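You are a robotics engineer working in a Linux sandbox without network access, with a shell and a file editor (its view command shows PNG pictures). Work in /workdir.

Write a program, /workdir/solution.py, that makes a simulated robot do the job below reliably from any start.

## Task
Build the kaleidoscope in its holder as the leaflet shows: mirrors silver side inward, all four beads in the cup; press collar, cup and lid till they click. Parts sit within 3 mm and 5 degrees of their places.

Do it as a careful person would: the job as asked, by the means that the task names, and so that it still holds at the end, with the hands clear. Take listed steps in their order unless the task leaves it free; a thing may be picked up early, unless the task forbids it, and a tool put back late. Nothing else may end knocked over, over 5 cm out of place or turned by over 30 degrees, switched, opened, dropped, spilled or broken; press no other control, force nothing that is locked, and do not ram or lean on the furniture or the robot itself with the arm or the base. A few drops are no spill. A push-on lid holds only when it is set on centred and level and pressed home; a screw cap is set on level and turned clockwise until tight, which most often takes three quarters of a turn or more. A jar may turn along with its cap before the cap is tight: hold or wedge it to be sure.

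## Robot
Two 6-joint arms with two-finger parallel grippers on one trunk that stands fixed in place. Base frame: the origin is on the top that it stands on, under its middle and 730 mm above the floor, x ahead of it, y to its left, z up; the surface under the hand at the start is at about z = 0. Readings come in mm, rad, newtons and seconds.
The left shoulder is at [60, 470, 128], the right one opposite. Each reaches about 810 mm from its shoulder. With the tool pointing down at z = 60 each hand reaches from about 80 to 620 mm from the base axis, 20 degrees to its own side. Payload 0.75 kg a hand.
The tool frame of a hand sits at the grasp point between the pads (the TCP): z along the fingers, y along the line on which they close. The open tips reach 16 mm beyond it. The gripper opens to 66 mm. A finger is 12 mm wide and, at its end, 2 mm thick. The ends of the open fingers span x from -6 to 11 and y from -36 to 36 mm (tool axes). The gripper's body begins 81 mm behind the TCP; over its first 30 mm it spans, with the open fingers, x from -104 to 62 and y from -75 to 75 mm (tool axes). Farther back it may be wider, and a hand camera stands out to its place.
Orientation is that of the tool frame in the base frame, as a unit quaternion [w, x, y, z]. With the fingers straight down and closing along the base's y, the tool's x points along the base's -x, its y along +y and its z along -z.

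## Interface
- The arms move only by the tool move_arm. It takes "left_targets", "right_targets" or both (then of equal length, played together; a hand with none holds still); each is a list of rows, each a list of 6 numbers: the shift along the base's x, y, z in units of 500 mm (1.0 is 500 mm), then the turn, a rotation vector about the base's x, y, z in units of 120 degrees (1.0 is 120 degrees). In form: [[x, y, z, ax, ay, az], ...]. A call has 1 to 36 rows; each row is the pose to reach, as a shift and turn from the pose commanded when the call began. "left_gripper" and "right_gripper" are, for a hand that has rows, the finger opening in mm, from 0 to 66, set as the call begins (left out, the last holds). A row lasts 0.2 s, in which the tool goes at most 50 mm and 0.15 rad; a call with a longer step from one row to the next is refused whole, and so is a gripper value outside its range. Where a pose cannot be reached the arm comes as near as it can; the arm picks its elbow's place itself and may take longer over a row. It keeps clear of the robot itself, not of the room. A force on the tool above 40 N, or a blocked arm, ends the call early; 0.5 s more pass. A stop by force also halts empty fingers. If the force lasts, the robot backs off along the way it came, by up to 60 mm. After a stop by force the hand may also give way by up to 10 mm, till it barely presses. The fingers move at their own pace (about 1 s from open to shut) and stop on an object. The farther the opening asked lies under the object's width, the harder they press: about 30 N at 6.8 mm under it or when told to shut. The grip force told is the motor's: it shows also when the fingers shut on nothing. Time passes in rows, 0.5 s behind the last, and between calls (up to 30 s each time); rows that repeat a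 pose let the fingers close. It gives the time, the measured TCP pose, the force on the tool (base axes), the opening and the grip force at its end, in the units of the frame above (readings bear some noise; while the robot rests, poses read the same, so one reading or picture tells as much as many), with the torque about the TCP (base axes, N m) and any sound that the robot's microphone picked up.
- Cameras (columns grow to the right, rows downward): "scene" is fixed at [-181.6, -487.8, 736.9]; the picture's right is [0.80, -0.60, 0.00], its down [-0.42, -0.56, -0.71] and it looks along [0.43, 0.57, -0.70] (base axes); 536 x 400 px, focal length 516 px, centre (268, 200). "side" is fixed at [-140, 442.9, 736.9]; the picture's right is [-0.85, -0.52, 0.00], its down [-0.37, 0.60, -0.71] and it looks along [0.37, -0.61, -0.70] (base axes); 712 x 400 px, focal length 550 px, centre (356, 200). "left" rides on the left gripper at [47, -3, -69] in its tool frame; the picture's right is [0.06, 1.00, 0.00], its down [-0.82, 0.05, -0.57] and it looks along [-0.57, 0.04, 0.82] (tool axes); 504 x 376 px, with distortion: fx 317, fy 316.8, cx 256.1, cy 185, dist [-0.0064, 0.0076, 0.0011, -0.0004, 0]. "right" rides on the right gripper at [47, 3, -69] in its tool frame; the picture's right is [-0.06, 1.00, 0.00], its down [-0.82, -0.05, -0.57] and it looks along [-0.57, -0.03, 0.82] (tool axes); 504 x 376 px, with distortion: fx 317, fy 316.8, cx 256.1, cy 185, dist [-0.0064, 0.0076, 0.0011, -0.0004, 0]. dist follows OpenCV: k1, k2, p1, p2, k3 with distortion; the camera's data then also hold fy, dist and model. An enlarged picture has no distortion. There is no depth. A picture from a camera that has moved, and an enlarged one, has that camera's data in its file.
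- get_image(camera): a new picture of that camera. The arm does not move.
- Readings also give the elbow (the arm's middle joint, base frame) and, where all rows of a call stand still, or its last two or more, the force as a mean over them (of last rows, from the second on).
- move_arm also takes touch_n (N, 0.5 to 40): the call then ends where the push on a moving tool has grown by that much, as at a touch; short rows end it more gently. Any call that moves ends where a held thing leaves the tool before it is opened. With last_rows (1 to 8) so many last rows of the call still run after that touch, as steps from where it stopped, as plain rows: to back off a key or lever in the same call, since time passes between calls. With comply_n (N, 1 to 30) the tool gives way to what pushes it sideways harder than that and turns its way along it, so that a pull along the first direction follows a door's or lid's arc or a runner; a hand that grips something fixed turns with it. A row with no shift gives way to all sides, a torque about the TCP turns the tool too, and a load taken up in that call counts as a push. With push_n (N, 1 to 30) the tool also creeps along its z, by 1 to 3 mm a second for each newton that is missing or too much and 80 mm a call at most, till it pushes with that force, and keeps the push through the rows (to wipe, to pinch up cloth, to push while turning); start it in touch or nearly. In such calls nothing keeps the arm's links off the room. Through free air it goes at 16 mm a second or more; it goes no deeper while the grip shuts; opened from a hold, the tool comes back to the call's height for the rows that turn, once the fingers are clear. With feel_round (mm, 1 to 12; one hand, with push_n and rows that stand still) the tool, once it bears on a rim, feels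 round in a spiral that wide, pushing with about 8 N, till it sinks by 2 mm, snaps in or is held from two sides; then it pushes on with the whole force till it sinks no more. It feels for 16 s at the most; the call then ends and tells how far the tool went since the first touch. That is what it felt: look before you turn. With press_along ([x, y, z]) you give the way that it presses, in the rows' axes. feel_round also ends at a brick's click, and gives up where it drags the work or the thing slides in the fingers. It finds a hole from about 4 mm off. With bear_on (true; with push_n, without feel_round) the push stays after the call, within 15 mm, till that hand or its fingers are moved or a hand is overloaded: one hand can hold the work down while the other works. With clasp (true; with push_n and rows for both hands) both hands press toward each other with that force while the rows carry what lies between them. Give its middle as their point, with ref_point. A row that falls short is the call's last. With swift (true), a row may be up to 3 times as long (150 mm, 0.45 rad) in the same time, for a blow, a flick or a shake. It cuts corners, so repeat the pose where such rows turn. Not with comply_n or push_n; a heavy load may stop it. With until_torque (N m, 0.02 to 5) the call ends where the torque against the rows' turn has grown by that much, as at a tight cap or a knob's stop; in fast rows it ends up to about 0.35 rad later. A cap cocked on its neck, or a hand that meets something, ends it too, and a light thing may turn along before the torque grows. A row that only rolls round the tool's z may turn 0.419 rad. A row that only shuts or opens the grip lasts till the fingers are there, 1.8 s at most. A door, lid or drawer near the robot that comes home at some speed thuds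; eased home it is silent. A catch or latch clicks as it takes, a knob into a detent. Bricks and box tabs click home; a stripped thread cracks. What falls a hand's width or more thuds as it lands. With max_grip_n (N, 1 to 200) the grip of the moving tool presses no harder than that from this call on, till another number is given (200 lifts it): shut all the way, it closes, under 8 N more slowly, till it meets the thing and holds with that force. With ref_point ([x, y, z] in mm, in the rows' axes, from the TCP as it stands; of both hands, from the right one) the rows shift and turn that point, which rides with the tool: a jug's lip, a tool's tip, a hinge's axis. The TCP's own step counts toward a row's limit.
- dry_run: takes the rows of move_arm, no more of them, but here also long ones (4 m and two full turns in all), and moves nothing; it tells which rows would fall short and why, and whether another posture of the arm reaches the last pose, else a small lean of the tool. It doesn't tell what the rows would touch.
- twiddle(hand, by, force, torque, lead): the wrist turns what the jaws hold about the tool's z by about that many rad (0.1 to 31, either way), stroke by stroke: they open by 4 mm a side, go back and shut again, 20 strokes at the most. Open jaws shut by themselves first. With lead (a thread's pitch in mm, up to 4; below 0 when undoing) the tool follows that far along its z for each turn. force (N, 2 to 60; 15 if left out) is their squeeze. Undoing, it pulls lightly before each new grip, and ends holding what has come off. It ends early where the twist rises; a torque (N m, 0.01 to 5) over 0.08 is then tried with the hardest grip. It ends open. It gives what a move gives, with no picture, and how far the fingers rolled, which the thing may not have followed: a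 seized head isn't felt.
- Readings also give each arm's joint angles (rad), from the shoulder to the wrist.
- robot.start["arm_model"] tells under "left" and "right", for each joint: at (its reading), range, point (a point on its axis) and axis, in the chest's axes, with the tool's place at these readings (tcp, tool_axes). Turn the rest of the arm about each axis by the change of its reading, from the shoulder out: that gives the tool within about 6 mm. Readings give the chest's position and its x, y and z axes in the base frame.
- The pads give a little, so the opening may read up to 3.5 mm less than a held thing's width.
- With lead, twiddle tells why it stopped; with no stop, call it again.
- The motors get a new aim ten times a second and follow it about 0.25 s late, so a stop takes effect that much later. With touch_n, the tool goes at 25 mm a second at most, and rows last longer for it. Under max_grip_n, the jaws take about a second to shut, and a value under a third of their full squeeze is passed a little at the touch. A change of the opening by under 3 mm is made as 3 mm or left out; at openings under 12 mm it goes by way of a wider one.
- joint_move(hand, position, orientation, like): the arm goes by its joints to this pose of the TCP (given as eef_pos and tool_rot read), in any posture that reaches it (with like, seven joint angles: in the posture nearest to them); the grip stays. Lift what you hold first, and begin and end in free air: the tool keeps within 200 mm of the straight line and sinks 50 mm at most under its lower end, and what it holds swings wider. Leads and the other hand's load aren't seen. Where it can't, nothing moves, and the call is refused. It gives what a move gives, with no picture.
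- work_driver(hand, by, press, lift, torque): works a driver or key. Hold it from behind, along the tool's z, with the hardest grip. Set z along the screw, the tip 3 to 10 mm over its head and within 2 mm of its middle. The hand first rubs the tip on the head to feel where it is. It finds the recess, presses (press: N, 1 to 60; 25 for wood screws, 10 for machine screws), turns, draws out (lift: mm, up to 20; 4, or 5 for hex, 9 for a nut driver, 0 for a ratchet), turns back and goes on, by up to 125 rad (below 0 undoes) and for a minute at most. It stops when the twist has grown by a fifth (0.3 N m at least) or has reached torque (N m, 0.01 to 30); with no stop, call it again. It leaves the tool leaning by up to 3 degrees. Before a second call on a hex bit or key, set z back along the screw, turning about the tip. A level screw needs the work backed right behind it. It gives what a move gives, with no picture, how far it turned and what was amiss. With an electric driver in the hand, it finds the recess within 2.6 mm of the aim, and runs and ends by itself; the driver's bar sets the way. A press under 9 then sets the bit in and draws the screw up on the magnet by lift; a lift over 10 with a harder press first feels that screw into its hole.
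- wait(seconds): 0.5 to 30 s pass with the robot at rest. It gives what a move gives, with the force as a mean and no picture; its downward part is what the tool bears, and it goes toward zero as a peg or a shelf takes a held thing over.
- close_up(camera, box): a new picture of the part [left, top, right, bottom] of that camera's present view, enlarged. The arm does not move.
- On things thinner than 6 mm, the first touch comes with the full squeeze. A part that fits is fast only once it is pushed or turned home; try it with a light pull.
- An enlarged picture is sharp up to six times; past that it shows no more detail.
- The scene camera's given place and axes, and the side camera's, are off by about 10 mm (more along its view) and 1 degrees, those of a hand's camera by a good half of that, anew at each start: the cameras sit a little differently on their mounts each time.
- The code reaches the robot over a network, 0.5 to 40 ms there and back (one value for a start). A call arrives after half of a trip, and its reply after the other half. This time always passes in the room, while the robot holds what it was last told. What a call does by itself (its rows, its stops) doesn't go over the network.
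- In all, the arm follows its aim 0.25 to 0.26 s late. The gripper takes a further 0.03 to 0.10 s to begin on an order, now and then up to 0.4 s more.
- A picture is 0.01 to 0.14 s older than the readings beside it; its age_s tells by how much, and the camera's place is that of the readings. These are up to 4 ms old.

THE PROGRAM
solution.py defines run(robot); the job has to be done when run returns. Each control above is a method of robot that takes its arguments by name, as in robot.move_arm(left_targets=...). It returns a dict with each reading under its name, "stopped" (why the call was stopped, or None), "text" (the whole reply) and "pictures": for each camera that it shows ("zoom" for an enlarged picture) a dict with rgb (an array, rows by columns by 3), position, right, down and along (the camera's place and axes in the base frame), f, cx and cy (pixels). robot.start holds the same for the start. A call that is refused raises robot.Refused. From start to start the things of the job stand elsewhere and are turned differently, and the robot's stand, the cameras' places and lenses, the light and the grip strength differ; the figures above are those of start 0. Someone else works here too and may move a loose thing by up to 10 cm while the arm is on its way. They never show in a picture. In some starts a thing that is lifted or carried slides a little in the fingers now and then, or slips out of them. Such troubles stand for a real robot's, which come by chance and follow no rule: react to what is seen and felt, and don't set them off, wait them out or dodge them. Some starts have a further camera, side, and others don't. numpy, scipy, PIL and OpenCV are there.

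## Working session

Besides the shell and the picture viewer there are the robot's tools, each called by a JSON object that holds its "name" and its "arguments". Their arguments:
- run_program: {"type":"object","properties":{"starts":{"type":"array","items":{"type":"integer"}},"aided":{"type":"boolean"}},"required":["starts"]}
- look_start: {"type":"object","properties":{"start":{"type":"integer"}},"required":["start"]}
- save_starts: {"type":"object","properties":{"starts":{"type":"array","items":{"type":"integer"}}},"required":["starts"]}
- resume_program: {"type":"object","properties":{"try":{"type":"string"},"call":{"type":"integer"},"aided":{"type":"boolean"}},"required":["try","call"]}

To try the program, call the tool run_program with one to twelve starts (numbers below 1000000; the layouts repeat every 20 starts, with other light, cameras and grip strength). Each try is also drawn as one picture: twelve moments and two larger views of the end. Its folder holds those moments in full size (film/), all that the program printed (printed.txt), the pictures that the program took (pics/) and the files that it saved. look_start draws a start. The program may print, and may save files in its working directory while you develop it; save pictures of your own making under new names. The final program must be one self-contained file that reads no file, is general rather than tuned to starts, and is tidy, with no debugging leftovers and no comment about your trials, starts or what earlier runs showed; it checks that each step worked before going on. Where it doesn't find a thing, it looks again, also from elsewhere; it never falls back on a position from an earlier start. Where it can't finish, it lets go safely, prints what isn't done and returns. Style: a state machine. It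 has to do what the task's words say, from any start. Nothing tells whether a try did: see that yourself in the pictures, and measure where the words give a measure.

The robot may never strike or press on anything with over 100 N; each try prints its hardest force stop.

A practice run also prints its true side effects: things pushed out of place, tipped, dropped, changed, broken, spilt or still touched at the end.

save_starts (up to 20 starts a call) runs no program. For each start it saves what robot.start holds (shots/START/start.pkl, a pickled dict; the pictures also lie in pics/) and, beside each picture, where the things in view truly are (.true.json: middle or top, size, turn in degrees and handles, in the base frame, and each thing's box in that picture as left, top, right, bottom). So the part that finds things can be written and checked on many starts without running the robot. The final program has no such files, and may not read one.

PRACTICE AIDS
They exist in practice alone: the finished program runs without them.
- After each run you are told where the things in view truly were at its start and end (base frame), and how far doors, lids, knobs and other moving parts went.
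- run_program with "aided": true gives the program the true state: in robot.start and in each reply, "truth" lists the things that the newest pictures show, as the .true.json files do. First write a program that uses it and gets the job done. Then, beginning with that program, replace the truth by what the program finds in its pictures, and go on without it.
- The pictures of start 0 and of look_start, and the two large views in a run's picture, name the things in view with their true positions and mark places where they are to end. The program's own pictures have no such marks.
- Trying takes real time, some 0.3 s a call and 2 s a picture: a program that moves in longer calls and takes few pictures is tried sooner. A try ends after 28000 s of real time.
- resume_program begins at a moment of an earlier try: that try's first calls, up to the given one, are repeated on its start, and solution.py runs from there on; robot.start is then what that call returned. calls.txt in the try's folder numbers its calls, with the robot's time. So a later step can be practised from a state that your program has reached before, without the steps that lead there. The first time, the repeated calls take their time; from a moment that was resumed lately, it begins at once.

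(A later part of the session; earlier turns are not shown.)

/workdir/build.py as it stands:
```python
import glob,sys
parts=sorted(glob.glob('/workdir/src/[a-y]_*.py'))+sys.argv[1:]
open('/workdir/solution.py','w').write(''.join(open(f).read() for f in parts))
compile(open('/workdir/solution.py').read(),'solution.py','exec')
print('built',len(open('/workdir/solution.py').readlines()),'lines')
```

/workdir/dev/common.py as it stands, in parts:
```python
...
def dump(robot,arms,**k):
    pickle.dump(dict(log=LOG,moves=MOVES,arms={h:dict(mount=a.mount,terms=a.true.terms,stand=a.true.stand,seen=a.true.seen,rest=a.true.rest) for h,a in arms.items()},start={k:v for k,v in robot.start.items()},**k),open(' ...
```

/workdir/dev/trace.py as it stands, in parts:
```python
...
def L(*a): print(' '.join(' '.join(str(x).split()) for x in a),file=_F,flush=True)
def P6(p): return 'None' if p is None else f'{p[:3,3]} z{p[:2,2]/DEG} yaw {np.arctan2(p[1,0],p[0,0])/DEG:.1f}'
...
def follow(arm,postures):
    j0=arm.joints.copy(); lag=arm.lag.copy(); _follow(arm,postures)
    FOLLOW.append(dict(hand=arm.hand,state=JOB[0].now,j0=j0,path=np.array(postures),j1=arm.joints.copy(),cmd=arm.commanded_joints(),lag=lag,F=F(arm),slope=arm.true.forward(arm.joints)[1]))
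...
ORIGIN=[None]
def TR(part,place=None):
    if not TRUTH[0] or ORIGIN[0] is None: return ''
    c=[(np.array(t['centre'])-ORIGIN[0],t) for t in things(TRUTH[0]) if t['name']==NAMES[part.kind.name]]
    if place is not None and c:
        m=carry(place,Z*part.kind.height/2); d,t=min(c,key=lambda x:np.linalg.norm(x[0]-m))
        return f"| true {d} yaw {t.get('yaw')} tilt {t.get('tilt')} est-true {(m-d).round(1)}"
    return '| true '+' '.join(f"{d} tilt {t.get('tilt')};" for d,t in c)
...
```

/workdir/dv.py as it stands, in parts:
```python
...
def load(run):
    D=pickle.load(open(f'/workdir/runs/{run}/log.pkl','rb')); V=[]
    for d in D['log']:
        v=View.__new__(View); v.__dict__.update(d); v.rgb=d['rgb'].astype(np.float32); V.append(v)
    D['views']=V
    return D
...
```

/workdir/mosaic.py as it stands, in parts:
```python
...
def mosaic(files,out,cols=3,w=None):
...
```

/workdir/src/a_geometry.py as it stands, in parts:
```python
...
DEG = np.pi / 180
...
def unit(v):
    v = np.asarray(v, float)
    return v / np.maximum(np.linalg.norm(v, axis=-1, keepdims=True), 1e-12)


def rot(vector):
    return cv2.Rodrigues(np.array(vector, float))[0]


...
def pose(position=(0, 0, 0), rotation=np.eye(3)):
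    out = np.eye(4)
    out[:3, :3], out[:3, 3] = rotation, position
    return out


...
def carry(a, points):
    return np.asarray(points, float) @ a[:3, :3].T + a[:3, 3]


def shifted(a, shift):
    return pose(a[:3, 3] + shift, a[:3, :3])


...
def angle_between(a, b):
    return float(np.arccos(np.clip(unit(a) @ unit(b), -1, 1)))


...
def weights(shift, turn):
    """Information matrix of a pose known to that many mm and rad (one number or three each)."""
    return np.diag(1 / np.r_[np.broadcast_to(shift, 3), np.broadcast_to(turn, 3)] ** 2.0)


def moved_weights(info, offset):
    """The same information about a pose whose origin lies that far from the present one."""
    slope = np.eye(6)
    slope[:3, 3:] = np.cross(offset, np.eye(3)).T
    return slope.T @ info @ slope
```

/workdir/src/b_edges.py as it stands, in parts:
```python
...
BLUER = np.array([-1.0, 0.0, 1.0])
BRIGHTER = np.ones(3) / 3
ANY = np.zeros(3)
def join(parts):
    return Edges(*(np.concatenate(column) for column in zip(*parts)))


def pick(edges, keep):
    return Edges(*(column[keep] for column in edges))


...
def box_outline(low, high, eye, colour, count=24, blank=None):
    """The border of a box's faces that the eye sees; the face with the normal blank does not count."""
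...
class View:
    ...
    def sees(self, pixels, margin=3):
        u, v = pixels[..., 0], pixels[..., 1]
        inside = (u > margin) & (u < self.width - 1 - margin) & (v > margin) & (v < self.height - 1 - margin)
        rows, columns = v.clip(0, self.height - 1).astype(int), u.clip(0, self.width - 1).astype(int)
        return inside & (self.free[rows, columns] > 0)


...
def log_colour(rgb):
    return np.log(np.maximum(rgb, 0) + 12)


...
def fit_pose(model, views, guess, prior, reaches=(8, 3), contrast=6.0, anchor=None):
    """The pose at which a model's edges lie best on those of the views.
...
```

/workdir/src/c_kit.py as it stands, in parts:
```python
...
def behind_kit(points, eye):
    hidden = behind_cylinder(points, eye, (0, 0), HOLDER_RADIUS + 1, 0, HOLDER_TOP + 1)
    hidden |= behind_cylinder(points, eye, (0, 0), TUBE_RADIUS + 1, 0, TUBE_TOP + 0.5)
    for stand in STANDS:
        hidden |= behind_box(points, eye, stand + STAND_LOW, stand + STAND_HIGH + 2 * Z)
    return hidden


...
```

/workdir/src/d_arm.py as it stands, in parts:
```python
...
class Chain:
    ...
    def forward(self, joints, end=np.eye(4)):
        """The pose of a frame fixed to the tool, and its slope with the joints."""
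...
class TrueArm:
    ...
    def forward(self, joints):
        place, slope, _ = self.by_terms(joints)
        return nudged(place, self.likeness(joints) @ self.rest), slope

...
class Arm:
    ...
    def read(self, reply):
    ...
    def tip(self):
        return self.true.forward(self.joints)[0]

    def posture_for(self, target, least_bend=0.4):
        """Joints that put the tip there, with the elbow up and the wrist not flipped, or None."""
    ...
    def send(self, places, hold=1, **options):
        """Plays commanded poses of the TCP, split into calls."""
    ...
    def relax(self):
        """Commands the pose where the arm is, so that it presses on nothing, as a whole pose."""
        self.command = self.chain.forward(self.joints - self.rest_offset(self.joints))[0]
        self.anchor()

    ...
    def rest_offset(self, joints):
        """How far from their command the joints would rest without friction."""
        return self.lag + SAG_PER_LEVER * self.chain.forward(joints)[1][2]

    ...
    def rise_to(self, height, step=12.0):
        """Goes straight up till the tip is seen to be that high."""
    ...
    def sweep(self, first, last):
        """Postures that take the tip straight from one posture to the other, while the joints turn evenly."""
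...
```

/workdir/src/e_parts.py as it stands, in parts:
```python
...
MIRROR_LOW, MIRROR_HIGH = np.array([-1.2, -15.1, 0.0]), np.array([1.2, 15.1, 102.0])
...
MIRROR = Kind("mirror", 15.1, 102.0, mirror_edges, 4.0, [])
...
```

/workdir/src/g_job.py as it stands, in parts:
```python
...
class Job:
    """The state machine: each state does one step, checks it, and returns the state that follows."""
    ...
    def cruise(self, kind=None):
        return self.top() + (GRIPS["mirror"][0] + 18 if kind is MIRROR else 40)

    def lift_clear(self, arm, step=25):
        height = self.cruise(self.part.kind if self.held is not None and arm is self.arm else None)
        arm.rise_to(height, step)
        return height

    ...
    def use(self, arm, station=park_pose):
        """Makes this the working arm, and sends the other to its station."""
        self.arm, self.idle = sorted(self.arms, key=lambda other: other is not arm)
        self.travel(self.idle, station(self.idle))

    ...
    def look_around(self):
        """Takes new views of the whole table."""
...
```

```bash
cd /workdir && rm -rf old/src_ctx8b && cp -r src old/src_ctx8b && cp dev/trace.py old/trace_ctx8b.py && cat dev/drop.py && sed -n 80,140p dv.py && cat mosaic.py && python3 - <<'E'
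import json,glob
t=json.load(open(glob.glob('/workdir/shots/0/**/*scene*.true.json',recursive=True)[0])); t=t.get('things',t) if isinstance(t,dict) else t
print(t[0]); print([x for x in t if 'collar' in x['name']])
E
```

```text
# ================= dev: drop every part, then survey
import random
def _drop(j):
    arm,part=j.arm,j.part; j.now='drop'
    top=j.cruise(part.kind); z0=arm.tip()[2,3]; u=random.random()
    if u<0.5: arm.rise_to(z0+(top-z0)*random.uniform(0.3,1),25)
    else:
        j.lift_clear(arm)
        goal=arm.posture_for(pose((0,0,top),j.grasp.put[:3,:3]))
        P=arm.sweep(arm.joints,goal); arm.follow(P[:max(1,int(len(P)*random.uniform(0.1,0.8)))])
    at=arm.tip()@j.held
    arm.send([shifted(arm.command,8*Z)],hold=6,**{arm.hand+'_gripper':66.0})
    j.held=None; part.built=True; part.place=None
    j.robot.get_image(camera='scene')
    L('DROP',part.name,P6(at),TR(part))
    return j.choose
Job.carry_over=_drop
def _finish(j):
    j.part=None; j.look_around(); j.robot.get_image(camera='scene')
    for p in j.parts[2:6]+j.parts[-1:]: L('END',p.kind.name,TR(p))
    return None
Job.finish=_finish
_i2=Job.__init__
def _init2(j,robot):
    _i2(j,robot); random.seed(int(robot.start['left_eef_pos'][0]*100))
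    for p in j.parts[7:9]: p.built=True
Job.__init__=_init2
MOST_TRIES=3
def truth_of(D,name):
    O=np.array([t for t in D['truth'] if t['name']=='kaleidoscope tube'][0]['centre'])*(1,1,0)
    return [(np.array(t['centre'])-O,t) for t in D['truth'] if t['name']==name]
def plot(panels,out='pics/m.png',cols=3,size=(480,320)):
    ims=[]
    for title,x,y,*c in panels:
        x,y=np.array(x,float),np.array(y,float); W,H=size; im=np.full((H,W,3),255,np.uint8); c=c[0] if c else np.zeros(len(x),int)
        x0,x1,y0,y1=x.min(),x.max()+1e-9,y.min(),y.max()+1e-9
        U=lambda a:int(40+(a-x0)/(x1-x0)*(W-50)); V=lambda b:int(H-20-(b-y0)/(y1-y0)*(H-40))
        for lo,hi,ax in((x0,x1,0),(y0,y1,1)):
            st=10**np.floor(np.log10((hi-lo)/2)); st*=1 if (hi-lo)/st<9 else 2
            for g in np.arange(np.ceil(lo/st)*st,hi,st):
                col=(120,)*3 if abs(g)<1e-9 else (220,)*3
                if ax: cv2.line(im,(40,V(g)),(W,V(g)),col); cv2.putText(im,f'{g:.3g}',(0,V(g)+4),0,.38,(0,0,0))
                else: cv2.line(im,(U(g),0),(U(g),H-20),col); cv2.putText(im,f'{g:.3g}',(U(g)-8,H-6),0,.38,(0,0,0))
        pal=[(200,0,0),(0,0,220),(0,150,0),(0,140,220),(160,0,160),(120,120,0)]
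        for a,b,k in zip(x,y,c): cv2.circle(im,(U(a),V(b)),2,pal[int(k)%6],-1)
        cv2.putText(im,title,(45,14),0,.5,(0,0,0)); ims.append(im)
    mosaic(ims,out,cols)
RUNS=[f'008_start{s}' for s in range(100,110)]+[f'009_start{s}' for s in range(110,120)]
import sys,cv2,numpy as np
def mosaic(files,out,cols=3,w=None):
    ims=[cv2.imread(f) if isinstance(f,str) else f for f in files]
    if w: ims=[cv2.resize(i,(w,int(i.shape[0]*w/i.shape[1])),interpolation=cv2.INTER_AREA if w<i.shape[1] else cv2.INTER_CUBIC) for i in ims]
    H=max(i.shape[0] for i in ims);W=max(i.shape[1] for i in ims)
    rows=(len(ims)+cols-1)//cols
    o=np.zeros((rows*H,min(cols,len(ims))*W,3),np.uint8)
    for k,i in enumerate(ims):
        y,x=k//cols*H,k%cols*W
        o[y:y+i.shape[0],x:x+i.shape[1]]=i
        if isinstance(files[k],str): cv2.putText(o,files[k].split('/')[-1][:-4],(x+3,y+12),0,0.45,(0,255,0),1)
    cv2.imwrite(out,o)
if __name__=='__main__':
    a=sys.argv[1:]
    mosaic(a[3:],a[0],int(a[1]),int(a[2]) or None)
{'name': 'mirror strip', 'centre': [213.0, 185.0, 63.0], 'size': [30.0, 2.0, 102.0], 'yaw': -90.0, 'tilt': 0, 'foot_top_z': [12.0, 114.0], 'box': [212, 147, 224, 186]}
[{'name': 'tube collar', 'centre': [280.0, 82.0, 26.0], 'size': [57.0, 57.0, 36.0], 'yaw': -156.0, 'tilt': 17, 'foot_top_z': [-3.0, 54.0], 'box': [261, 183, 293, 214]}]
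```

```bash
cd /workdir && cat > dev/drop.py <<'E'

# ================= dev: drop every part, then survey
import random
def _drop(j):
    arm,part=j.arm,j.part; j.now='drop'
    top=j.cruise(part.kind); z0=arm.tip()[2,3]; u=random.random()
    if u<0.5:
        arm.rise_to(z0+(top-z0)*random.uniform(0.3,0.9),25); rest=[shifted(arm.command,15*Z)]
    else:
        j.lift_clear(arm)
        goal=arm.posture_for(pose((0,0,top),j.grasp.put[:3,:3]))
        P=arm.sweep(arm.joints,goal); k=max(1,int(len(P)*random.uniform(0.05,0.7))); arm.follow(P[:k])
        rest=[arm.chain.forward(q-arm.rest_offset(q))[0] for q in P[k:k+3]]
    at=arm.tip()@j.held
    try: arm.send(rest,hold=6,**{arm.hand+'_gripper':66.0})
    except Stopped: arm.relax()
    j.held=None; part.built=True; part.place=None
    L('DROP',part.name,P6(at))
    return j.choose
Job.carry_over=_drop
def _finish(j):
    j.part=None; del VIEWS[:]; j.look_around(); j.use(j.idle); j.robot.get_image(camera='scene')
    for p in j.parts[2:5]+j.parts[-1:]: L('END',p.kind.name,TR(p))
    pickle.dump((TRUTH[0],ORIGIN[0],tuple(j.room)),open('end.pkl','wb'))
    return None
Job.finish=_finish
_i2=Job.__init__
def _init2(j,robot):
    _i2(j,robot); random.seed(int(robot.start['left_eef_pos'][0]*100))
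    for p in j.parts[5:9]: p.built=True
Job.__init__=_init2
MOST_TRIES=3
E
python3 build.py dev/trace.py dev/drop.py
```

```text
built 1880 lines
```

{"name": "run_program", "arguments": {"starts": [241,242,243,246,247,250,252,256], "aided": true}}

```text
start 241: the program ran to its end; ended at 247 s after 152 calls; force stops 0; side effects: none; picture: runs/030_start241/film.png
truly, at the start (base frame, mm): mirror strip middle [213.0, 235.0, 63.0], turned -90.0 degrees; mirror strip middle [213.0, 175.0, 63.0], turned -90.0 degrees; mirror strip middle [213.0, 115.0, 63.0], turned -90.0 degrees; faceted bead middle [109.0, 92.0, 20.0], turned -43.0 degrees; faceted bead middle [299.0, 20.0, 8.0], turned -112.0 degrees; faceted bead middle [160.0, -142.0, 20.0], turned 132.0 degrees; faceted bead middle [99.0, -62.0, 20.0], turned 87.0 degrees; tube collar middle [97.0, 249.0, 30.0], turned 144.0 degrees; bead cup middle [208.0, -55.0, 27.0], turned 90.0 degrees; frosted lid middle [227.0, -155.0, 18.0], turned 28.0 degrees; kaleidoscope leaflet middle [443.0, 43.0, 133.0], turned -96.0 degrees; kaleidoscope tube middle [183.0, 40.0, 58.0], turned -90.0 degrees; kit board middle [163.0, 40.0, 19.0], turned -90.0 degrees; teal painting smock middle [399.0, -317.0, 24.0], its own corners (two of the hem, then the upper outer ends) [[412.0, -221.0, 5.0], [487.0, -403.0, 3.0], [423.0, -360.0, 8.0], [344.0, -323.0, 3.0]], the middle of its top edge [465.0, -293.0, 1.0], 20% lying open; yellow painted t-shirt middle [396.0, 409.0, 32.0], its own corners (two of the hem, then the upper outer ends) [[317.0, 405.0, 1.0], [389.0, 413.0, 1.0], [445.0, 311.0, 1.0], [341.0, 486.0, 1.0]], the middle of its top edge [480.0, 387.0, 5.0], 20% lying open
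truly, at the end (base frame, mm): mirror strip middle [275.0, 229.0, 11.0], turned -86.0 degrees; mirror strip middle [213.0, 175.0, 63.0], turned -90.0 degrees; mirror strip middle [238.0, 87.0, 13.0], turned 175.0 degrees; faceted bead middle [109.0, 92.0, 20.0], turned -43.0 degrees; faceted bead middle [299.0, 20.0, 8.0], turned -112.0 degrees; faceted bead middle [160.0, -142.0, 20.0], turned 132.0 degrees; faceted bead middle [99.0, -62.0, 20.0], turned 87.0 degrees; tube collar middle [97.0, 245.0, 30.0], turned 144.0 degrees; bead cup middle [194.0, -30.0, 27.0], turned 175.0 degrees; frosted lid middle [213.0, -103.0, 18.0], turned 4.0 degrees; yellow painted t-shirt middle [396.0, 409.0, 32.0], its own corners (two of the hem, then the upper outer ends) [[317.0, 405.0, 1.0], [389.0, 413.0, 1.0], [445.0, 311.0, 1.0], [341.0, 486.0, 1.0]], the middle of its top edge [480.0, 387.0, 5.0], 20% lying open; teal painting smock middle [399.0, -317.0, 24.0], its own corners (two of the hem, then the upper outer ends) [[412.0, -221.0, 5.0], [487.0, -403.0, 3.0], [423.0, -360.0, 8.0], [344.0, -323.0, 3.0]], the middle of its top edge [465.0, -293.0, 1.0], 20% lying open; kaleidoscope tube middle [183.0, 40.0, 58.0], turned -90.0 degrees; kaleidoscope leaflet middle [443.0, 43.0, 133.0], turned -96.0 degrees; kit board middle [163.0, 40.0, 19.0], turned -90.0 degrees
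The kaleidoscope is built.
built 10 1111100001 294s look_around:None

start 242: the program ran to its end; ended at 241 s after 153 calls; force stops 0; side effects: none; picture: runs/030_start242/film.png
truly, at the start (base frame, mm): mirror strip middle [213.0, 235.0, 63.0], turned -90.0 degrees; mirror strip middle [213.0, 175.0, 63.0], turned -90.0 degrees; mirror strip middle [213.0, 115.0, 63.0], turned -90.0 degrees; faceted bead middle [136.0, -55.0, 20.0], turned -2.0 degrees; faceted bead middle [211.0, -53.0, 20.0], turned -63.0 degrees; faceted bead middle [260.0, -159.0, 20.0], turned 56.0 degrees; faceted bead middle [249.0, 12.0, 20.0], turned 96.0 degrees; tube collar middle [151.0, 279.0, 28.0], turned -137.0 degrees; bead cup middle [78.0, 181.0, 27.0], turned 43.0 degrees; frosted lid middle [208.0, -143.0, 18.0], turned 90.0 degrees; yellow painted t-shirt middle [396.0, 409.0, 32.0], its own corners (two of the hem, then the upper outer ends) [[317.0, 405.0, 1.0], [389.0, 413.0, 1.0], [445.0, 311.0, 1.0], [341.0, 486.0, 1.0]], the middle of its top edge [480.0, 387.0, 5.0], 20% lying open; teal painting smock middle [399.0, -317.0, 24.0], its own corners (two of the hem, then the upper outer ends) [[412.0, -221.0, 5.0], [487.0, -403.0, 3.0], [423.0, -360.0, 8.0], [344.0, -323.0, 3.0]], the middle of its top edge [465.0, -293.0, 1.0], 20% lying open; kaleidoscope leaflet middle [434.0, 50.0, 133.0], turned -101.0 degrees; kaleidoscope tube middle [183.0, 40.0, 58.0], turned -90.0 degrees
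truly, at the end (base frame, mm): mirror strip middle [149.0, 216.0, 13.0], turned -98.0 degrees; mirror strip middle [135.0, 129.0, 13.0], turned -122.0 degrees; mirror strip middle [278.0, 104.0, 11.0], turned -91.0 degrees; faceted bead middle [136.0, -55.0, 20.0], turned -2.0 degrees; faceted bead middle [211.0, -53.0, 20.0], turned -63.0 degrees; faceted bead middle [260.0, -159.0, 20.0], turned 56.0 degrees; faceted bead middle [249.0, 12.0, 20.0], turned 96.0 degrees; tube collar middle [154.0, 298.0, 24.0], turned -137.0 degrees; bead cup middle [77.0, 186.0, 27.0], turned 51.0 degrees; frosted lid middle [209.0, -143.0, 18.0], turned 91.0 degrees; yellow painted t-shirt middle [396.0, 409.0, 32.0], its own corners (two of the hem, then the upper outer ends) [[317.0, 405.0, 1.0], [389.0, 413.0, 1.0], [445.0, 311.0, 1.0], [341.0, 486.0, 1.0]], the middle of its top edge [480.0, 387.0, 5.0], 20% lying open; teal painting smock middle [399.0, -317.0, 24.0], its own corners (two of the hem, then the upper outer ends) [[412.0, -221.0, 5.0], [487.0, -403.0, 3.0], [423.0, -360.0, 8.0], [344.0, -323.0, 3.0]], the middle of its top edge [465.0, -293.0, 1.0], 20% lying open; kaleidoscope leaflet middle [434.0, 50.0, 133.0], turned -101.0 degrees; kaleidoscope tube middle [183.0, 40.0, 58.0], turned -90.0 degrees; kit board middle [163.0, 40.0, 19.0], turned -90.0 degrees
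The kaleidoscope is built.
built 10 1111100001 301s look_around:None

start 243: the program ran to its end; ended at 251 s after 157 calls; force stops 0; side effects: none; picture: runs/030_start243/film.png
truly, at the start (base frame, mm): mirror strip middle [213.0, 235.0, 63.0], turned -90.0 degrees; mirror strip middle [213.0, 175.0, 63.0], turned -90.0 degrees; mirror strip middle [213.0, 115.0, 63.0], turned -90.0 degrees; faceted bead middle [133.0, 110.0, 20.0], turned 32.0 degrees; faceted bead middle [251.0, 118.0, 20.0], turned -22.0 degrees; faceted bead middle [180.0, 105.0, 20.0], turned -38.0 degrees; faceted bead middle [133.0, -89.0, 20.0], turned 101.0 degrees; tube collar middle [99.0, 269.0, 30.0], turned 79.0 degrees; bead cup middle [252.0, -58.0, 27.0], turned 114.0 degrees; frosted lid middle [188.0, -181.0, 18.0], turned 172.0 degrees; kaleidoscope tube middle [183.0, 40.0, 58.0], turned -90.0 degrees; kaleidoscope leaflet middle [490.0, 4.0, 133.0], turned -89.0 degrees; kit board middle [163.0, 40.0, 19.0], turned -90.0 degrees; yellow painted t-shirt middle [396.0, 409.0, 32.0], its own corners (two of the hem, then the upper outer ends) [[317.0, 405.0, 1.0], [389.0, 413.0, 1.0], [445.0, 311.0, 1.0], [341.0, 486.0, 1.0]], the middle of its top edge [480.0, 387.0, 5.0], 20% lying open; teal painting smock middle [399.0, -317.0, 24.0], its own corners (two of the hem, then the upper outer ends) [[412.0, -221.0, 5.0], [487.0, -403.0, 3.0], [424.0, -360.0, 8.0], [344.0, -323.0, 3.0]], the middle of its top edge [465.0, -293.0, 1.0], 20% lying open
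truly, at the end (base frame, mm): mirror strip middle [116.0, 115.0, 13.0], turned -41.0 degrees; mirror strip middle [255.0, 127.0, 18.0], turned 179.0 degrees; mirror strip middle [260.0, 78.0, 16.0], turned 153.0 degrees; faceted bead middle [136.0, 96.0, 19.0], turned 5.0 degrees; faceted bead middle [275.0, 125.0, 8.0], turned -136.0 degrees; faceted bead middle [180.0, 105.0, 20.0], turned -38.0 degrees; faceted bead middle [133.0, -89.0, 20.0], turned 101.0 degrees; tube collar middle [97.0, 283.0, 26.0], turned 77.0 degrees; bead cup middle [244.0, -26.0, 37.0], turned 48.0 degrees; frosted lid middle [187.0, -146.0, 18.0], turned -152.0 degrees; yellow painted t-shirt middle [396.0, 409.0, 32.0], its own corners (two of the hem, then the upper outer ends) [[317.0, 405.0, 1.0], [389.0, 413.0, 1.0], [445.0, 311.0, 1.0], [341.0, 486.0, 1.0]], the middle of its top edge [480.0, 387.0, 5.0], 20% lying open; teal painting smock middle [399.0, -317.0, 24.0], its own corners (two of the hem, then the upper outer ends) [[412.0, -221.0, 5.0], [487.0, -403.0, 3.0], [424.0, -360.0, 8.0], [344.0, -323.0, 3.0]], the middle of its top edge [465.0, -293.0, 1.0], 20% lying open; kaleidoscope tube middle [183.0, 40.0, 58.0], turned -90.0 degrees; kit board middle [163.0, 40.0, 19.0], turned -90.0 degrees
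The kaleidoscope is built.
built 10 1111100001 308s look_around:None

start 246: the program ran to its end; ended at 256 s after 160 calls; force stops 0; side effects: none; picture: runs/030_start246/film.png
truly, at the start (base frame, mm): mirror strip middle [213.0, 235.0, 63.0], turned -90.0 degrees; mirror strip middle [213.0, 175.0, 63.0], turned -90.0 degrees; mirror strip middle [213.0, 115.0, 63.0], turned -90.0 degrees; faceted bead middle [150.0, 90.0, 20.0], turned -168.0 degrees; faceted bead middle [76.0, -181.0, 20.0], turned 13.0 degrees; faceted bead middle [182.0, -67.0, 20.0], turned 5.0 degrees; tube collar middle [114.0, 200.0, 30.0], turned 10.0 degrees; bead cup middle [275.0, 91.0, 23.0], turned -145.0 degrees; frosted lid middle [208.0, -143.0, 18.0], turned 90.0 degrees; kaleidoscope leaflet middle [498.0, 34.0, 133.0], turned -91.0 degrees; kaleidoscope tube middle [183.0, 40.0, 58.0], turned -90.0 degrees; teal painting smock middle [399.0, -317.0, 24.0], its own corners (two of the hem, then the upper outer ends) [[412.0, -221.0, 5.0], [487.0, -403.0, 3.0], [424.0, -360.0, 8.0], [344.0, -323.0, 3.0]], the middle of its top edge [465.0, -293.0, 1.0], 20% lying open; kit board middle [163.0, 40.0, 19.0], turned -90.0 degrees; yellow painted t-shirt middle [396.0, 409.0, 32.0], its own corners (two of the hem, then the upper outer ends) [[317.0, 405.0, 1.0], [389.0, 413.0, 1.0], [445.0, 311.0, 1.0], [341.0, 486.0, 1.0]], the middle of its top edge [480.0, 387.0, 5.0], 20% lying open
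truly, at the end (base frame, mm): mirror strip middle [137.0, 132.0, 13.0], turned 126.0 degrees; mirror strip middle [195.0, 85.0, 23.0], turned -105.0 degrees; mirror strip middle [199.0, 113.0, 51.0], turned -15.0 degrees; faceted bead middle [149.0, 109.0, 20.0], turned -174.0 degrees; faceted bead middle [76.0, -181.0, 20.0], turned 13.0 degrees; faceted bead middle [64.0, 140.0, 20.0], turned 77.0 degrees; faceted bead middle [182.0, -67.0, 20.0], turned 5.0 degrees; tube collar middle [113.0, 187.0, 30.0], turned 9.0 degrees; bead cup middle [253.0, 68.0, 39.0], turned -177.0 degrees; frosted lid middle [208.0, -143.0, 18.0], turned 89.0 degrees; yellow painted t-shirt middle [396.0, 409.0, 32.0], its own corners (two of the hem, then the upper outer ends) [[317.0, 405.0, 1.0], [389.0, 413.0, 1.0], [445.0, 311.0, 1.0], [341.0, 486.0, 1.0]], the middle of its top edge [480.0, 387.0, 5.0], 20% lying open; teal painting smock middle [399.0, -317.0, 24.0], its own corners (two of the hem, then the upper outer ends) [[412.0, -221.0, 5.0], [487.0, -403.0, 3.0], [424.0, -360.0, 8.0], [344.0, -323.0, 3.0]], the middle of its top edge [465.0, -293.0, 1.0], 20% lying open; kaleidoscope tube middle [183.0, 40.0, 58.0], turned -90.0 degrees; kit board middle [163.0, 40.0, 19.0], turned -90.0 degrees; kaleidoscope leaflet middle [498.0, 34.0, 133.0], turned -91.0 degrees
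The kaleidoscope is built.
built 10 1111100001 301s look_around:None

start 247: the program ran to its end; ended at 260 s after 163 calls; force stops 0; side effects: none; picture: runs/030_start247/film.png
truly, at the start (base frame, mm): mirror strip middle [213.0, 235.0, 63.0], turned -90.0 degrees; mirror strip middle [213.0, 175.0, 63.0], turned -90.0 degrees; mirror strip middle [213.0, 115.0, 63.0], turned -90.0 degrees; faceted bead middle [158.0, -46.0, 20.0], turned 168.0 degrees; faceted bead middle [214.0, -110.0, 20.0], turned 62.0 degrees; faceted bead middle [243.0, 11.0, 20.0], turned -5.0 degrees; faceted bead middle [250.0, -118.0, 20.0], turned 149.0 degrees; tube collar middle [151.0, 139.0, 30.0], turned -104.0 degrees; bead cup middle [228.0, -55.0, 27.0], turned 110.0 degrees; frosted lid middle [242.0, -189.0, 15.0], turned -142.0 degrees; kaleidoscope leaflet middle [466.0, 22.0, 133.0], turned -84.0 degrees; kaleidoscope tube middle [183.0, 40.0, 58.0], turned -90.0 degrees; kit board middle [163.0, 40.0, 19.0], turned -90.0 degrees; yellow painted t-shirt middle [396.0, 409.0, 32.0], its own corners (two of the hem, then the upper outer ends) [[317.0, 405.0, 1.0], [389.0, 413.0, 1.0], [445.0, 311.0, 1.0], [341.0, 486.0, 1.0]], the middle of its top edge [480.0, 387.0, 5.0], 20% lying open; teal painting smock middle [399.0, -317.0, 24.0], its own corners (two of the hem, then the upper outer ends) [[412.0, -221.0, 5.0], [487.0, -403.0, 3.0], [423.0, -360.0, 8.0], [344.0, -323.0, 3.0]], the middle of its top edge [465.0, -293.0, 1.0], 20% lying open
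truly, at the end (base frame, mm): mirror strip middle [213.0, 198.0, 50.0], turned -91.0 degrees; mirror strip middle [198.0, 96.0, 30.0], turned -17.0 degrees; mirror strip middle [220.0, 78.0, 24.0], turned 75.0 degrees; faceted bead middle [155.0, -50.0, 21.0], turned 171.0 degrees; faceted bead middle [214.0, -110.0, 20.0], turned 62.0 degrees; faceted bead middle [243.0, 11.0, 20.0], turned -5.0 degrees; faceted bead middle [250.0, -118.0, 20.0], turned 149.0 degrees; tube collar middle [151.0, 142.0, 30.0], turned -104.0 degrees; bead cup middle [228.0, -56.0, 27.0], turned 113.0 degrees; frosted lid middle [167.0, -18.0, 31.0], turned -98.0 degrees; yellow painted t-shirt middle [396.0, 409.0, 32.0], its own corners (two of the hem, then the upper outer ends) [[317.0, 405.0, 1.0], [389.0, 413.0, 1.0], [445.0, 311.0, 1.0], [341.0, 486.0, 1.0]], the middle of its top edge [480.0, 387.0, 5.0], 20% lying open; teal painting smock middle [399.0, -317.0, 24.0], its own corners (two of the hem, then the upper outer ends) [[412.0, -221.0, 5.0], [487.0, -403.0, 3.0], [423.0, -360.0, 8.0], [344.0, -323.0, 3.0]], the middle of its top edge [465.0, -293.0, 1.0], 20% lying open; kaleidoscope tube middle [183.0, 40.0, 58.0], turned -90.0 degrees; kit board middle [163.0, 40.0, 19.0], turned -90.0 degrees; kaleidoscope leaflet middle [466.0, 22.0, 133.0], turned -84.0 degrees
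The kaleidoscope is built.
built 10 1111100001 298s look_around:None

start 250: the program ran to its end; ended at 256 s after 157 calls; force stops 0; side effects: none; picture: runs/030_start250/film.png
truly, at the start (base frame, mm): mirror strip middle [213.0, 235.0, 63.0], turned -90.0 degrees; mirror strip middle [213.0, 175.0, 63.0], turned -90.0 degrees; mirror strip middle [213.0, 115.0, 63.0], turned -90.0 degrees; faceted bead middle [83.0, 29.0, 20.0], turned -16.0 degrees; faceted bead middle [254.0, 10.0, 20.0], turned 78.0 degrees; faceted bead middle [124.0, -184.0, 20.0], turned -94.0 degrees; faceted bead middle [273.0, -84.0, 8.0], turned -180.0 degrees; tube collar middle [164.0, 130.0, 30.0], turned 167.0 degrees; bead cup middle [185.0, -55.0, 27.0], turned 57.0 degrees; frosted lid middle [208.0, -188.0, 18.0], turned -41.0 degrees; kaleidoscope tube middle [183.0, 40.0, 58.0], turned -90.0 degrees; kaleidoscope leaflet middle [491.0, 26.0, 133.0], turned -91.0 degrees; kit board middle [163.0, 40.0, 19.0], turned -90.0 degrees; yellow painted t-shirt middle [396.0, 409.0, 32.0], its own corners (two of the hem, then the upper outer ends) [[317.0, 405.0, 1.0], [389.0, 413.0, 1.0], [445.0, 311.0, 1.0], [341.0, 486.0, 1.0]], the middle of its top edge [480.0, 387.0, 5.0], 20% lying open; teal painting smock middle [399.0, -317.0, 24.0], its own corners (two of the hem, then the upper outer ends) [[412.0, -221.0, 5.0], [487.0, -403.0, 3.0], [424.0, -360.0, 8.0], [344.0, -323.0, 3.0]], the middle of its top edge [465.0, -293.0, 1.0], 20% lying open
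truly, at the end (base frame, mm): mirror strip middle [213.0, 197.0, 50.0], turned -91.0 degrees; mirror strip middle [153.0, 178.0, 13.0], turned -90.0 degrees; mirror strip middle [208.0, 88.0, 63.0], turned -80.0 degrees; faceted bead middle [83.0, 29.0, 20.0], turned -16.0 degrees; faceted bead middle [254.0, 10.0, 20.0], turned 78.0 degrees; faceted bead middle [124.0, -184.0, 20.0], turned -94.0 degrees; faceted bead middle [273.0, -84.0, 8.0], turned -180.0 degrees; tube collar middle [168.0, 107.0, 30.0], turned -151.0 degrees; bead cup middle [184.0, -55.0, 27.0], turned 59.0 degrees; frosted lid middle [211.0, -186.0, 18.0], turned -40.0 degrees; yellow painted t-shirt middle [396.0, 409.0, 32.0], its own corners (two of the hem, then the upper outer ends) [[317.0, 405.0, 1.0], [389.0, 413.0, 1.0], [445.0, 311.0, 1.0], [341.0, 486.0, 1.0]], the middle of its top edge [480.0, 387.0, 5.0], 20% lying open; teal painting smock middle [399.0, -317.0, 24.0], its own corners (two of the hem, then the upper outer ends) [[412.0, -221.0, 5.0], [487.0, -403.0, 3.0], [424.0, -360.0, 8.0], [344.0, -323.0, 3.0]], the middle of its top edge [465.0, -293.0, 1.0], 20% lying open; kaleidoscope tube middle [183.0, 40.0, 58.0], turned -90.0 degrees; kit board middle [163.0, 40.0, 19.0], turned -90.0 degrees
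The kaleidoscope is built.
built 10 1111100001 297s look_around:None

start 252: the program ran to its end; ended at 246 s after 152 calls; force stops 0; side effects: none; picture: runs/030_start252/film.png
truly, at the start (base frame, mm): mirror strip middle [213.0, 235.0, 63.0], turned -90.0 degrees; mirror strip middle [213.0, 175.0, 63.0], turned -90.0 degrees; mirror strip middle [213.0, 115.0, 63.0], turned -90.0 degrees; faceted bead middle [119.0, -20.0, 20.0], turned 37.0 degrees; faceted bead middle [173.0, -172.0, 20.0], turned 86.0 degrees; faceted bead middle [259.0, -56.0, 20.0], turned 26.0 degrees; faceted bead middle [26.0, -171.0, 8.0], turned -20.0 degrees; tube collar middle [111.0, 237.0, 30.0], turned -34.0 degrees; bead cup middle [183.0, -68.0, 27.0], turned 6.0 degrees; frosted lid middle [262.0, -119.0, 18.0], turned -80.0 degrees; kaleidoscope leaflet middle [466.0, 48.0, 133.0], turned -75.0 degrees; kaleidoscope tube middle [183.0, 40.0, 58.0], turned -90.0 degrees; kit board middle [163.0, 40.0, 19.0], turned -90.0 degrees; yellow painted t-shirt middle [396.0, 409.0, 32.0], its own corners (two of the hem, then the upper outer ends) [[317.0, 405.0, 1.0], [389.0, 413.0, 1.0], [445.0, 311.0, 1.0], [341.0, 486.0, 1.0]], the middle of its top edge [480.0, 387.0, 5.0], 20% lying open; teal painting smock middle [399.0, -317.0, 24.0], its own corners (two of the hem, then the upper outer ends) [[412.0, -221.0, 5.0], [487.0, -403.0, 3.0], [424.0, -360.0, 8.0], [344.0, -323.0, 3.0]], the middle of its top edge [465.0, -293.0, 1.0], 20% lying open
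truly, at the end (base frame, mm): mirror strip middle [213.0, 200.0, 50.0], turned -91.0 degrees; mirror strip middle [118.0, 111.0, 13.0], turned -107.0 degrees; mirror strip middle [235.0, 45.0, 13.0], turned 4.0 degrees; faceted bead middle [119.0, -20.0, 20.0], turned 37.0 degrees; faceted bead middle [173.0, -172.0, 20.0], turned 86.0 degrees; faceted bead middle [259.0, -56.0, 20.0], turned 26.0 degrees; faceted bead middle [26.0, -171.0, 8.0], turned -20.0 degrees; tube collar middle [147.0, 213.0, 30.0], turned -56.0 degrees; bead cup middle [182.0, -74.0, 27.0], turned 9.0 degrees; frosted lid middle [213.0, -24.0, 19.0], turned -136.0 degrees; yellow painted t-shirt middle [396.0, 409.0, 32.0], its own corners (two of the hem, then the upper outer ends) [[317.0, 405.0, 1.0], [389.0, 413.0, 1.0], [445.0, 311.0, 1.0], [341.0, 486.0, 1.0]], the middle of its top edge [480.0, 387.0, 5.0], 20% lying open; teal painting smock middle [399.0, -317.0, 24.0], its own corners (two of the hem, then the upper outer ends) [[412.0, -221.0, 5.0], [487.0, -403.0, 3.0], [424.0, -360.0, 8.0], [344.0, -323.0, 3.0]], the middle of its top edge [465.0, -293.0, 1.0], 20% lying open; kaleidoscope tube middle [183.0, 40.0, 58.0], turned -90.0 degrees; kaleidoscope leaflet middle [466.0, 48.0, 133.0], turned -75.0 degrees; kit board middle [163.0, 40.0, 19.0], turned -90.0 degrees
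The kaleidoscope is built.
built 10 1111100001 285s look_around:None

start 256: the program ran to its end; ended at 264 s after 163 calls; force stops 0; side effects: none; picture: runs/030_start256/film.png
truly, at the start (base frame, mm): mirror strip middle [213.0, 235.0, 63.0], turned -90.0 degrees; mirror strip middle [213.0, 175.0, 63.0], turned -90.0 degrees; mirror strip middle [213.0, 115.0, 63.0], turned -90.0 degrees; faceted bead middle [133.0, 90.0, 20.0], turned 48.0 degrees; faceted bead middle [256.0, 52.0, 20.0], turned 152.0 degrees; faceted bead middle [162.0, -169.0, 20.0], turned -144.0 degrees; faceted bead middle [104.0, -135.0, 20.0], turned -152.0 degrees; tube collar middle [142.0, 188.0, 30.0], turned 72.0 degrees; bead cup middle [274.0, -8.0, 24.0], turned 2.0 degrees; frosted lid middle [269.0, -114.0, 16.0], turned -121.0 degrees; yellow painted t-shirt middle [396.0, 409.0, 32.0], its own corners (two of the hem, then the upper outer ends) [[317.0, 405.0, 1.0], [389.0, 413.0, 1.0], [445.0, 311.0, 1.0], [341.0, 486.0, 1.0]], the middle of its top edge [480.0, 387.0, 5.0], 20% lying open; kaleidoscope leaflet middle [521.0, 24.0, 133.0], turned -87.0 degrees; kaleidoscope tube middle [183.0, 40.0, 58.0], turned -90.0 degrees; teal painting smock middle [399.0, -317.0, 24.0], its own corners (two of the hem, then the upper outer ends) [[412.0, -221.0, 5.0], [487.0, -403.0, 3.0], [424.0, -360.0, 8.0], [344.0, -323.0, 3.0]], the middle of its top edge [465.0, -293.0, 1.0], 20% lying open; kit board middle [163.0, 40.0, 19.0], turned -90.0 degrees
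truly, at the end (base frame, mm): mirror strip middle [213.0, 235.0, 63.0], turned -90.0 degrees; mirror strip middle [299.0, 199.0, 1.0], turned -165.0 degrees; mirror strip middle [294.0, 72.0, 1.0], turned -166.0 degrees; faceted bead middle [133.0, 90.0, 20.0], turned 48.0 degrees; faceted bead middle [225.0, 147.0, 19.0], turned 157.0 degrees; faceted bead middle [162.0, -169.0, 20.0], turned -144.0 degrees; faceted bead middle [104.0, -135.0, 20.0], turned -152.0 degrees; tube collar middle [142.0, 193.0, 30.0], turned 71.0 degrees; bead cup middle [285.0, 9.0, 22.0], turned -72.0 degrees; frosted lid middle [267.0, -103.0, 17.0], turned -142.0 degrees; yellow painted t-shirt middle [396.0, 409.0, 32.0], its own corners (two of the hem, then the upper outer ends) [[317.0, 405.0, 1.0], [389.0, 413.0, 1.0], [445.0, 311.0, 1.0], [341.0, 486.0, 1.0]], the middle of its top edge [480.0, 387.0, 5.0], 20% lying open; teal painting smock middle [399.0, -317.0, 24.0], its own corners (two of the hem, then the upper outer ends) [[412.0, -221.0, 5.0], [487.0, -403.0, 3.0], [424.0, -360.0, 8.0], [344.0, -323.0, 3.0]], the middle of its top edge [465.0, -293.0, 1.0], 20% lying open; kaleidoscope tube middle [183.0, 40.0, 58.0], turned -90.0 degrees; kit board middle [163.0, 40.0, 19.0], turned -90.0 degrees
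The kaleidoscope is built.
built 10 1111100001 309s look_around:None
```

```bash
cd /workdir && cat > /tmp/t.py <<'E'
from dv import *
ims=[]
for s in (241,242,243,246,247,250,252,256):
    D=load(f'030_start{s}'); T,O,room=pickle.load(open(f'runs/030_start{s}/end.pkl','rb')); T=T.get('things',T) if isinstance(T,dict) else T
    print(s,[(x['name'].split()[-1][:3],(np.array(x['centre'])-O).astype(int).tolist(),x['tilt']) for x in T if x['name'] in('mirror strip','tube collar','bead cup','frosted lid') and (x['tilt']>25 or 'mirror' in x['name'])],len(D['views']))
    V=[v for v in D['views'] if v.hand=='left']; v=V[1]
    ims.append(v.rgb.clip(0,255).astype(np.uint8)[:,:,::-1].copy())
mosaic(ims,'pics/m.png',3,w=450)
E
python3 - < /tmp/t.py
```

```text
241 [('str', [92, 189, 11], 101), ('str', [30, 135, 63], 0), ('str', [55, 47, 13], 90), ('cup', [11, -70, 27], 180)] 10
242 [('str', [-34, 176, 13], 90), ('str', [-48, 89, 13], 90), ('str', [95, 64, 11], 100)] 10
243 [('str', [-67, 75, 13], 90), ('str', [72, 87, 18], 88), ('str', [77, 38, 16], 93), ('cup', [61, -66, 37], 90)] 10
246 [('str', [-46, 92, 13], 90), ('str', [12, 45, 23], 90), ('str', [16, 73, 51], 50), ('cup', [70, 28, 39], 44)] 10
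247 [('str', [30, 158, 50], 90), ('str', [15, 56, 30], 93), ('str', [37, 38, 24], 90), ('lid', [-16, -58, 31], 151)] 10
250 [('str', [30, 157, 50], 90), ('str', [-30, 138, 13], 90), ('str', [25, 48, 63], 7)] 10
252 [('str', [30, 160, 50], 90), ('str', [-65, 71, 13], 90), ('str', [52, 5, 13], 90)] 10
256 [('str', [30, 195, 63], 0), ('str', [116, 159, 1], 90), ('str', [111, 32, 1], 90), ('cup', [102, -31, 22], 160)] 10
```

View /workdir/pics/m.png

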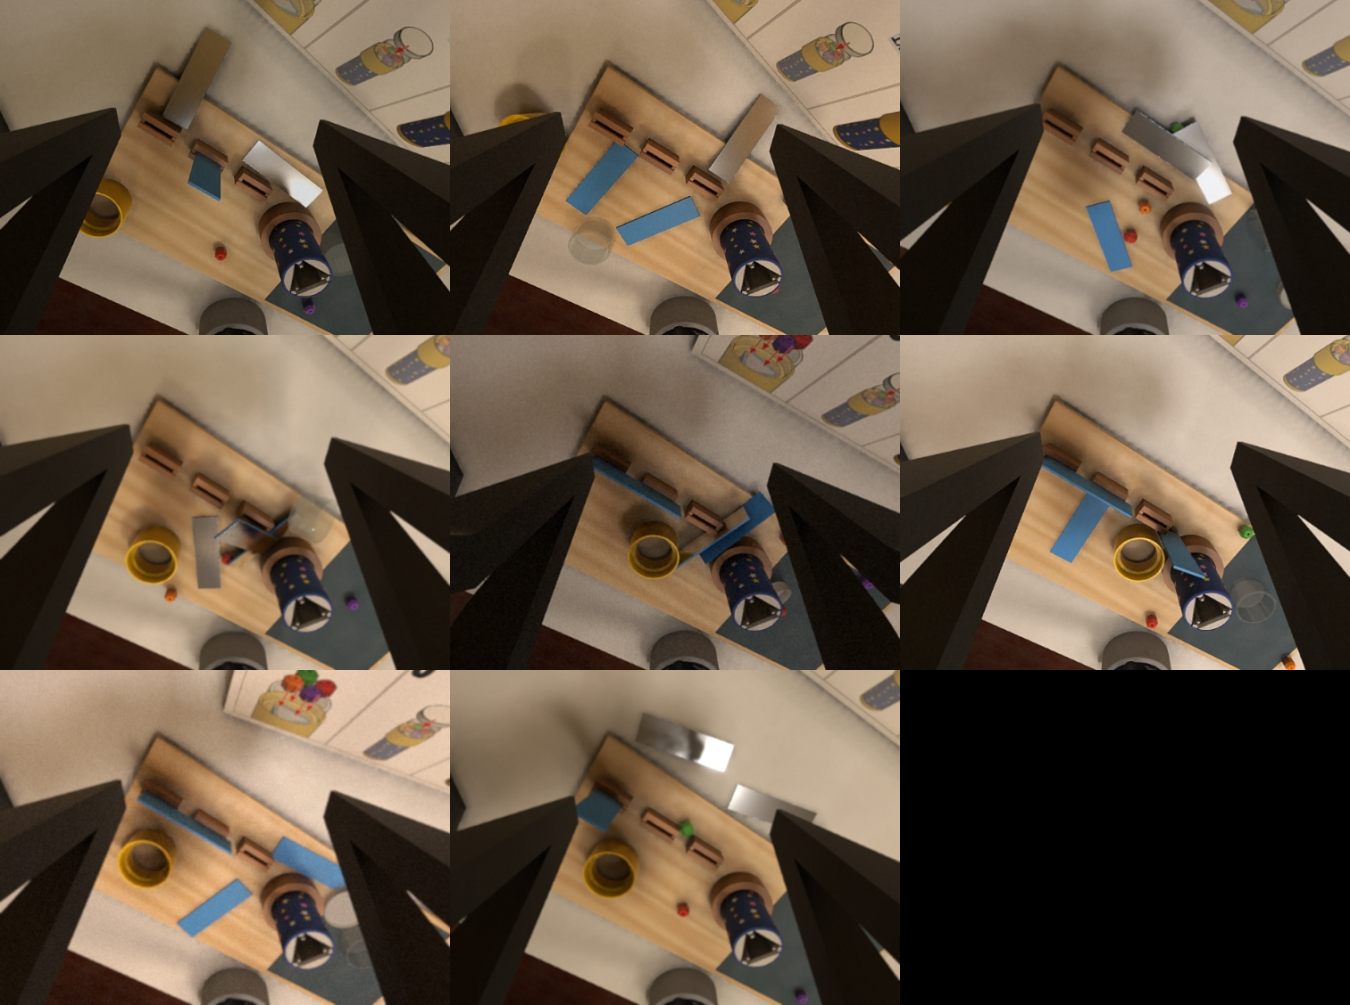

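```bash
cd /workdir && cat > dev/fallen.py <<'E'
MIRROR_MIDDLE = Z * MIRROR.height / 2
TURNED_OVER, UPENDED = pose(rotation=rot(Z * np.pi)), pose(2 * MIRROR_MIDDLE, rot(X * np.pi))

def straight_edges(view):
    """The ends of the straight edges of a view, in its brightness and in its tint."""
    logs = log_colour(cv2.GaussianBlur(view.rgb, (0, 0), 0.7))
    layers = 80 * logs @ BRIGHTER - 200, 128 + 110 * logs @ BLUER
    found = [cv2.createLineSegmentDetector().detect(layer.clip(0, 255).astype(np.uint8))[0] for layer in layers]
    ends = np.concatenate([some.reshape(-1, 2, 2) for some in found if some is not None])
    return ends[view.sees(ends.mean(1))]

def strip_guesses(view):
    """Poses of a mirror whose long sides would be two of the straight edges in the view."""
    lens = np.array([[view.f, 0, view.cx - 0.5], [0, view.f, view.cy - 0.5], [0, 0, 1]])
    face = np.array([(0, y, z) for y in (MIRROR_LOW[1], MIRROR_HIGH[1]) for z in (0, MIRROR.height)])
    edges = [ends for ends in straight_edges(view) if np.linalg.norm(ends[1] - ends[0]) > 0.15 * view.f]
    for first, second in itertools.combinations(edges, 2):
        alike = unit(first[1] - first[0]) @ unit(second[1] - second[0])
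        corners = np.r_[first, second[::1 if alike > 0 else -1]]
        if abs(alike) > 0.98:
            _, turns, spots, errors = cv2.solvePnPGeneric(face, corners, lens, None, flags=cv2.SOLVEPNP_IPPE)
            for turn, spot, error in zip(turns, spots, errors):
                place = view.pose @ pose(spot.ravel(), rot(turn))
                if error < 2.5 and -25 < carry(place, MIRROR_MIDDLE)[2] < 80:
                    yield place

def face_edges(eye):
    return box_outline(MIRROR_LOW, MIRROR_HIGH, eye, ANY)

def find_fallen(views):
    fits=[]
    for view in views:
        for place in strip_guesses(view):
            prior = moved_weights(weights(15, 15 * DEG), -place[:3, :3] @ MIRROR_MIDDLE)
            def model(eye,place=place):
                edges = face_edges(eye)
                return pick(edges, ~behind_kit(carry(place, edges.point), carry(place, eye)))
            fit = fit_pose(model, views, place, prior, (14, 7, 3), MIRROR.contrast)
            fits.append(fit)
    return fits
E
cat > /tmp/t.py <<'E'
from dv import *
exec(open('dev/fallen.py').read())
for s in (241,242,243,246,247,250,252,256):
    D=load(f'030_start{s}'); T,O,room=pickle.load(open(f'runs/030_start{s}/end.pkl','rb')); T=T.get('things',T) if isinstance(T,dict) else T
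    true=[(np.array(x['centre'])-O,x['tilt']) for x in T if 'mirror' in x['name']]
    t0=time.time(); fits=find_fallen(D['views']); fits.sort(key=lambda f:-f.share*(f.found>150))
    out=[]
    for c,t in true:
        m=[f for f in fits if np.linalg.norm(carry(f.pose,MIRROR_MIDDLE)-c)<4]
        out.append(f"{c.astype(int)} t{t}: "+(f"n{len(m)} {m[0].found} {m[0].share:.2f} t{angle_between(m[0].pose[:3,2],Z)/DEG:.0f} e{np.linalg.norm(carry(m[0].pose,MIRROR_MIDDLE)-c):.1f}" if m else '--'))
    false=[f for f in fits if min(np.linalg.norm(carry(f.pose,MIRROR_MIDDLE)-c) for c,t in true)>=4]
    print(s,len(fits),f'{time.time()-t0:.0f}s',' | '.join(out),'| FALSE',[(f.found,round(f.share,2),carry(f.pose,MIRROR_MIDDLE).astype(int).tolist()) for f in false[:1]])
E
python3 - < /tmp/t.py
```

```text
241 47 3s [ 92 189  11] t101: -- | [ 30 135  63] t0: -- | [55 47 13] t90: -- | FALSE [(160, 0.55, [213, 116, 38])]
242 85 4s [-34 176  13] t90: n15 549 0.96 t90 e0.9 | [-48  89  13] t90: n17 645 0.97 t90 e0.8 | [95 64 11] t100: -- | FALSE [(156, 0.64, [212, 125, 38])]
243 46 2s [-67  75  13] t90: n3 713 0.98 t90 e0.6 | [72 87 18] t88: -- | [77 38 16] t93: -- | FALSE [(190, 0.71, [213, -195, 4])]
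246 20 1s [-46  92  13] t90: -- | [12 45 23] t90: -- | [16 73 51] t50: -- | FALSE [(222, 0.73, [-250, 234, -14])]
247 39 2s [ 30 158  50] t90: n1 438 0.86 t89 e1.1 | [15 56 30] t93: -- | [37 38 24] t90: -- | FALSE [(341, 0.71, [36, 33, 16])]
250 37 2s [ 30 157  50] t90: n2 388 0.75 t89 e3.4 | [-30 138  13] t90: n9 492 0.98 t90 e0.5 | [25 48 63] t7: -- | FALSE [(223, 0.78, [222, -170, -7])]
252 58 3s [ 30 160  50] t90: n4 509 0.85 t90 e0.3 | [-65  71  13] t90: n9 705 0.99 t90 e0.5 | [52  5 13] t90: -- | FALSE [(376, 0.62, [66, -155, 28])]
256 61 3s [ 30 195  63] t0: -- | [116 159   1] t90: n19 479 0.92 t90 e1.3 | [111  32   1] t90: n2 591 0.96 t90 e0.6 | FALSE [(286, 0.6, [125, 162, 8])]
```

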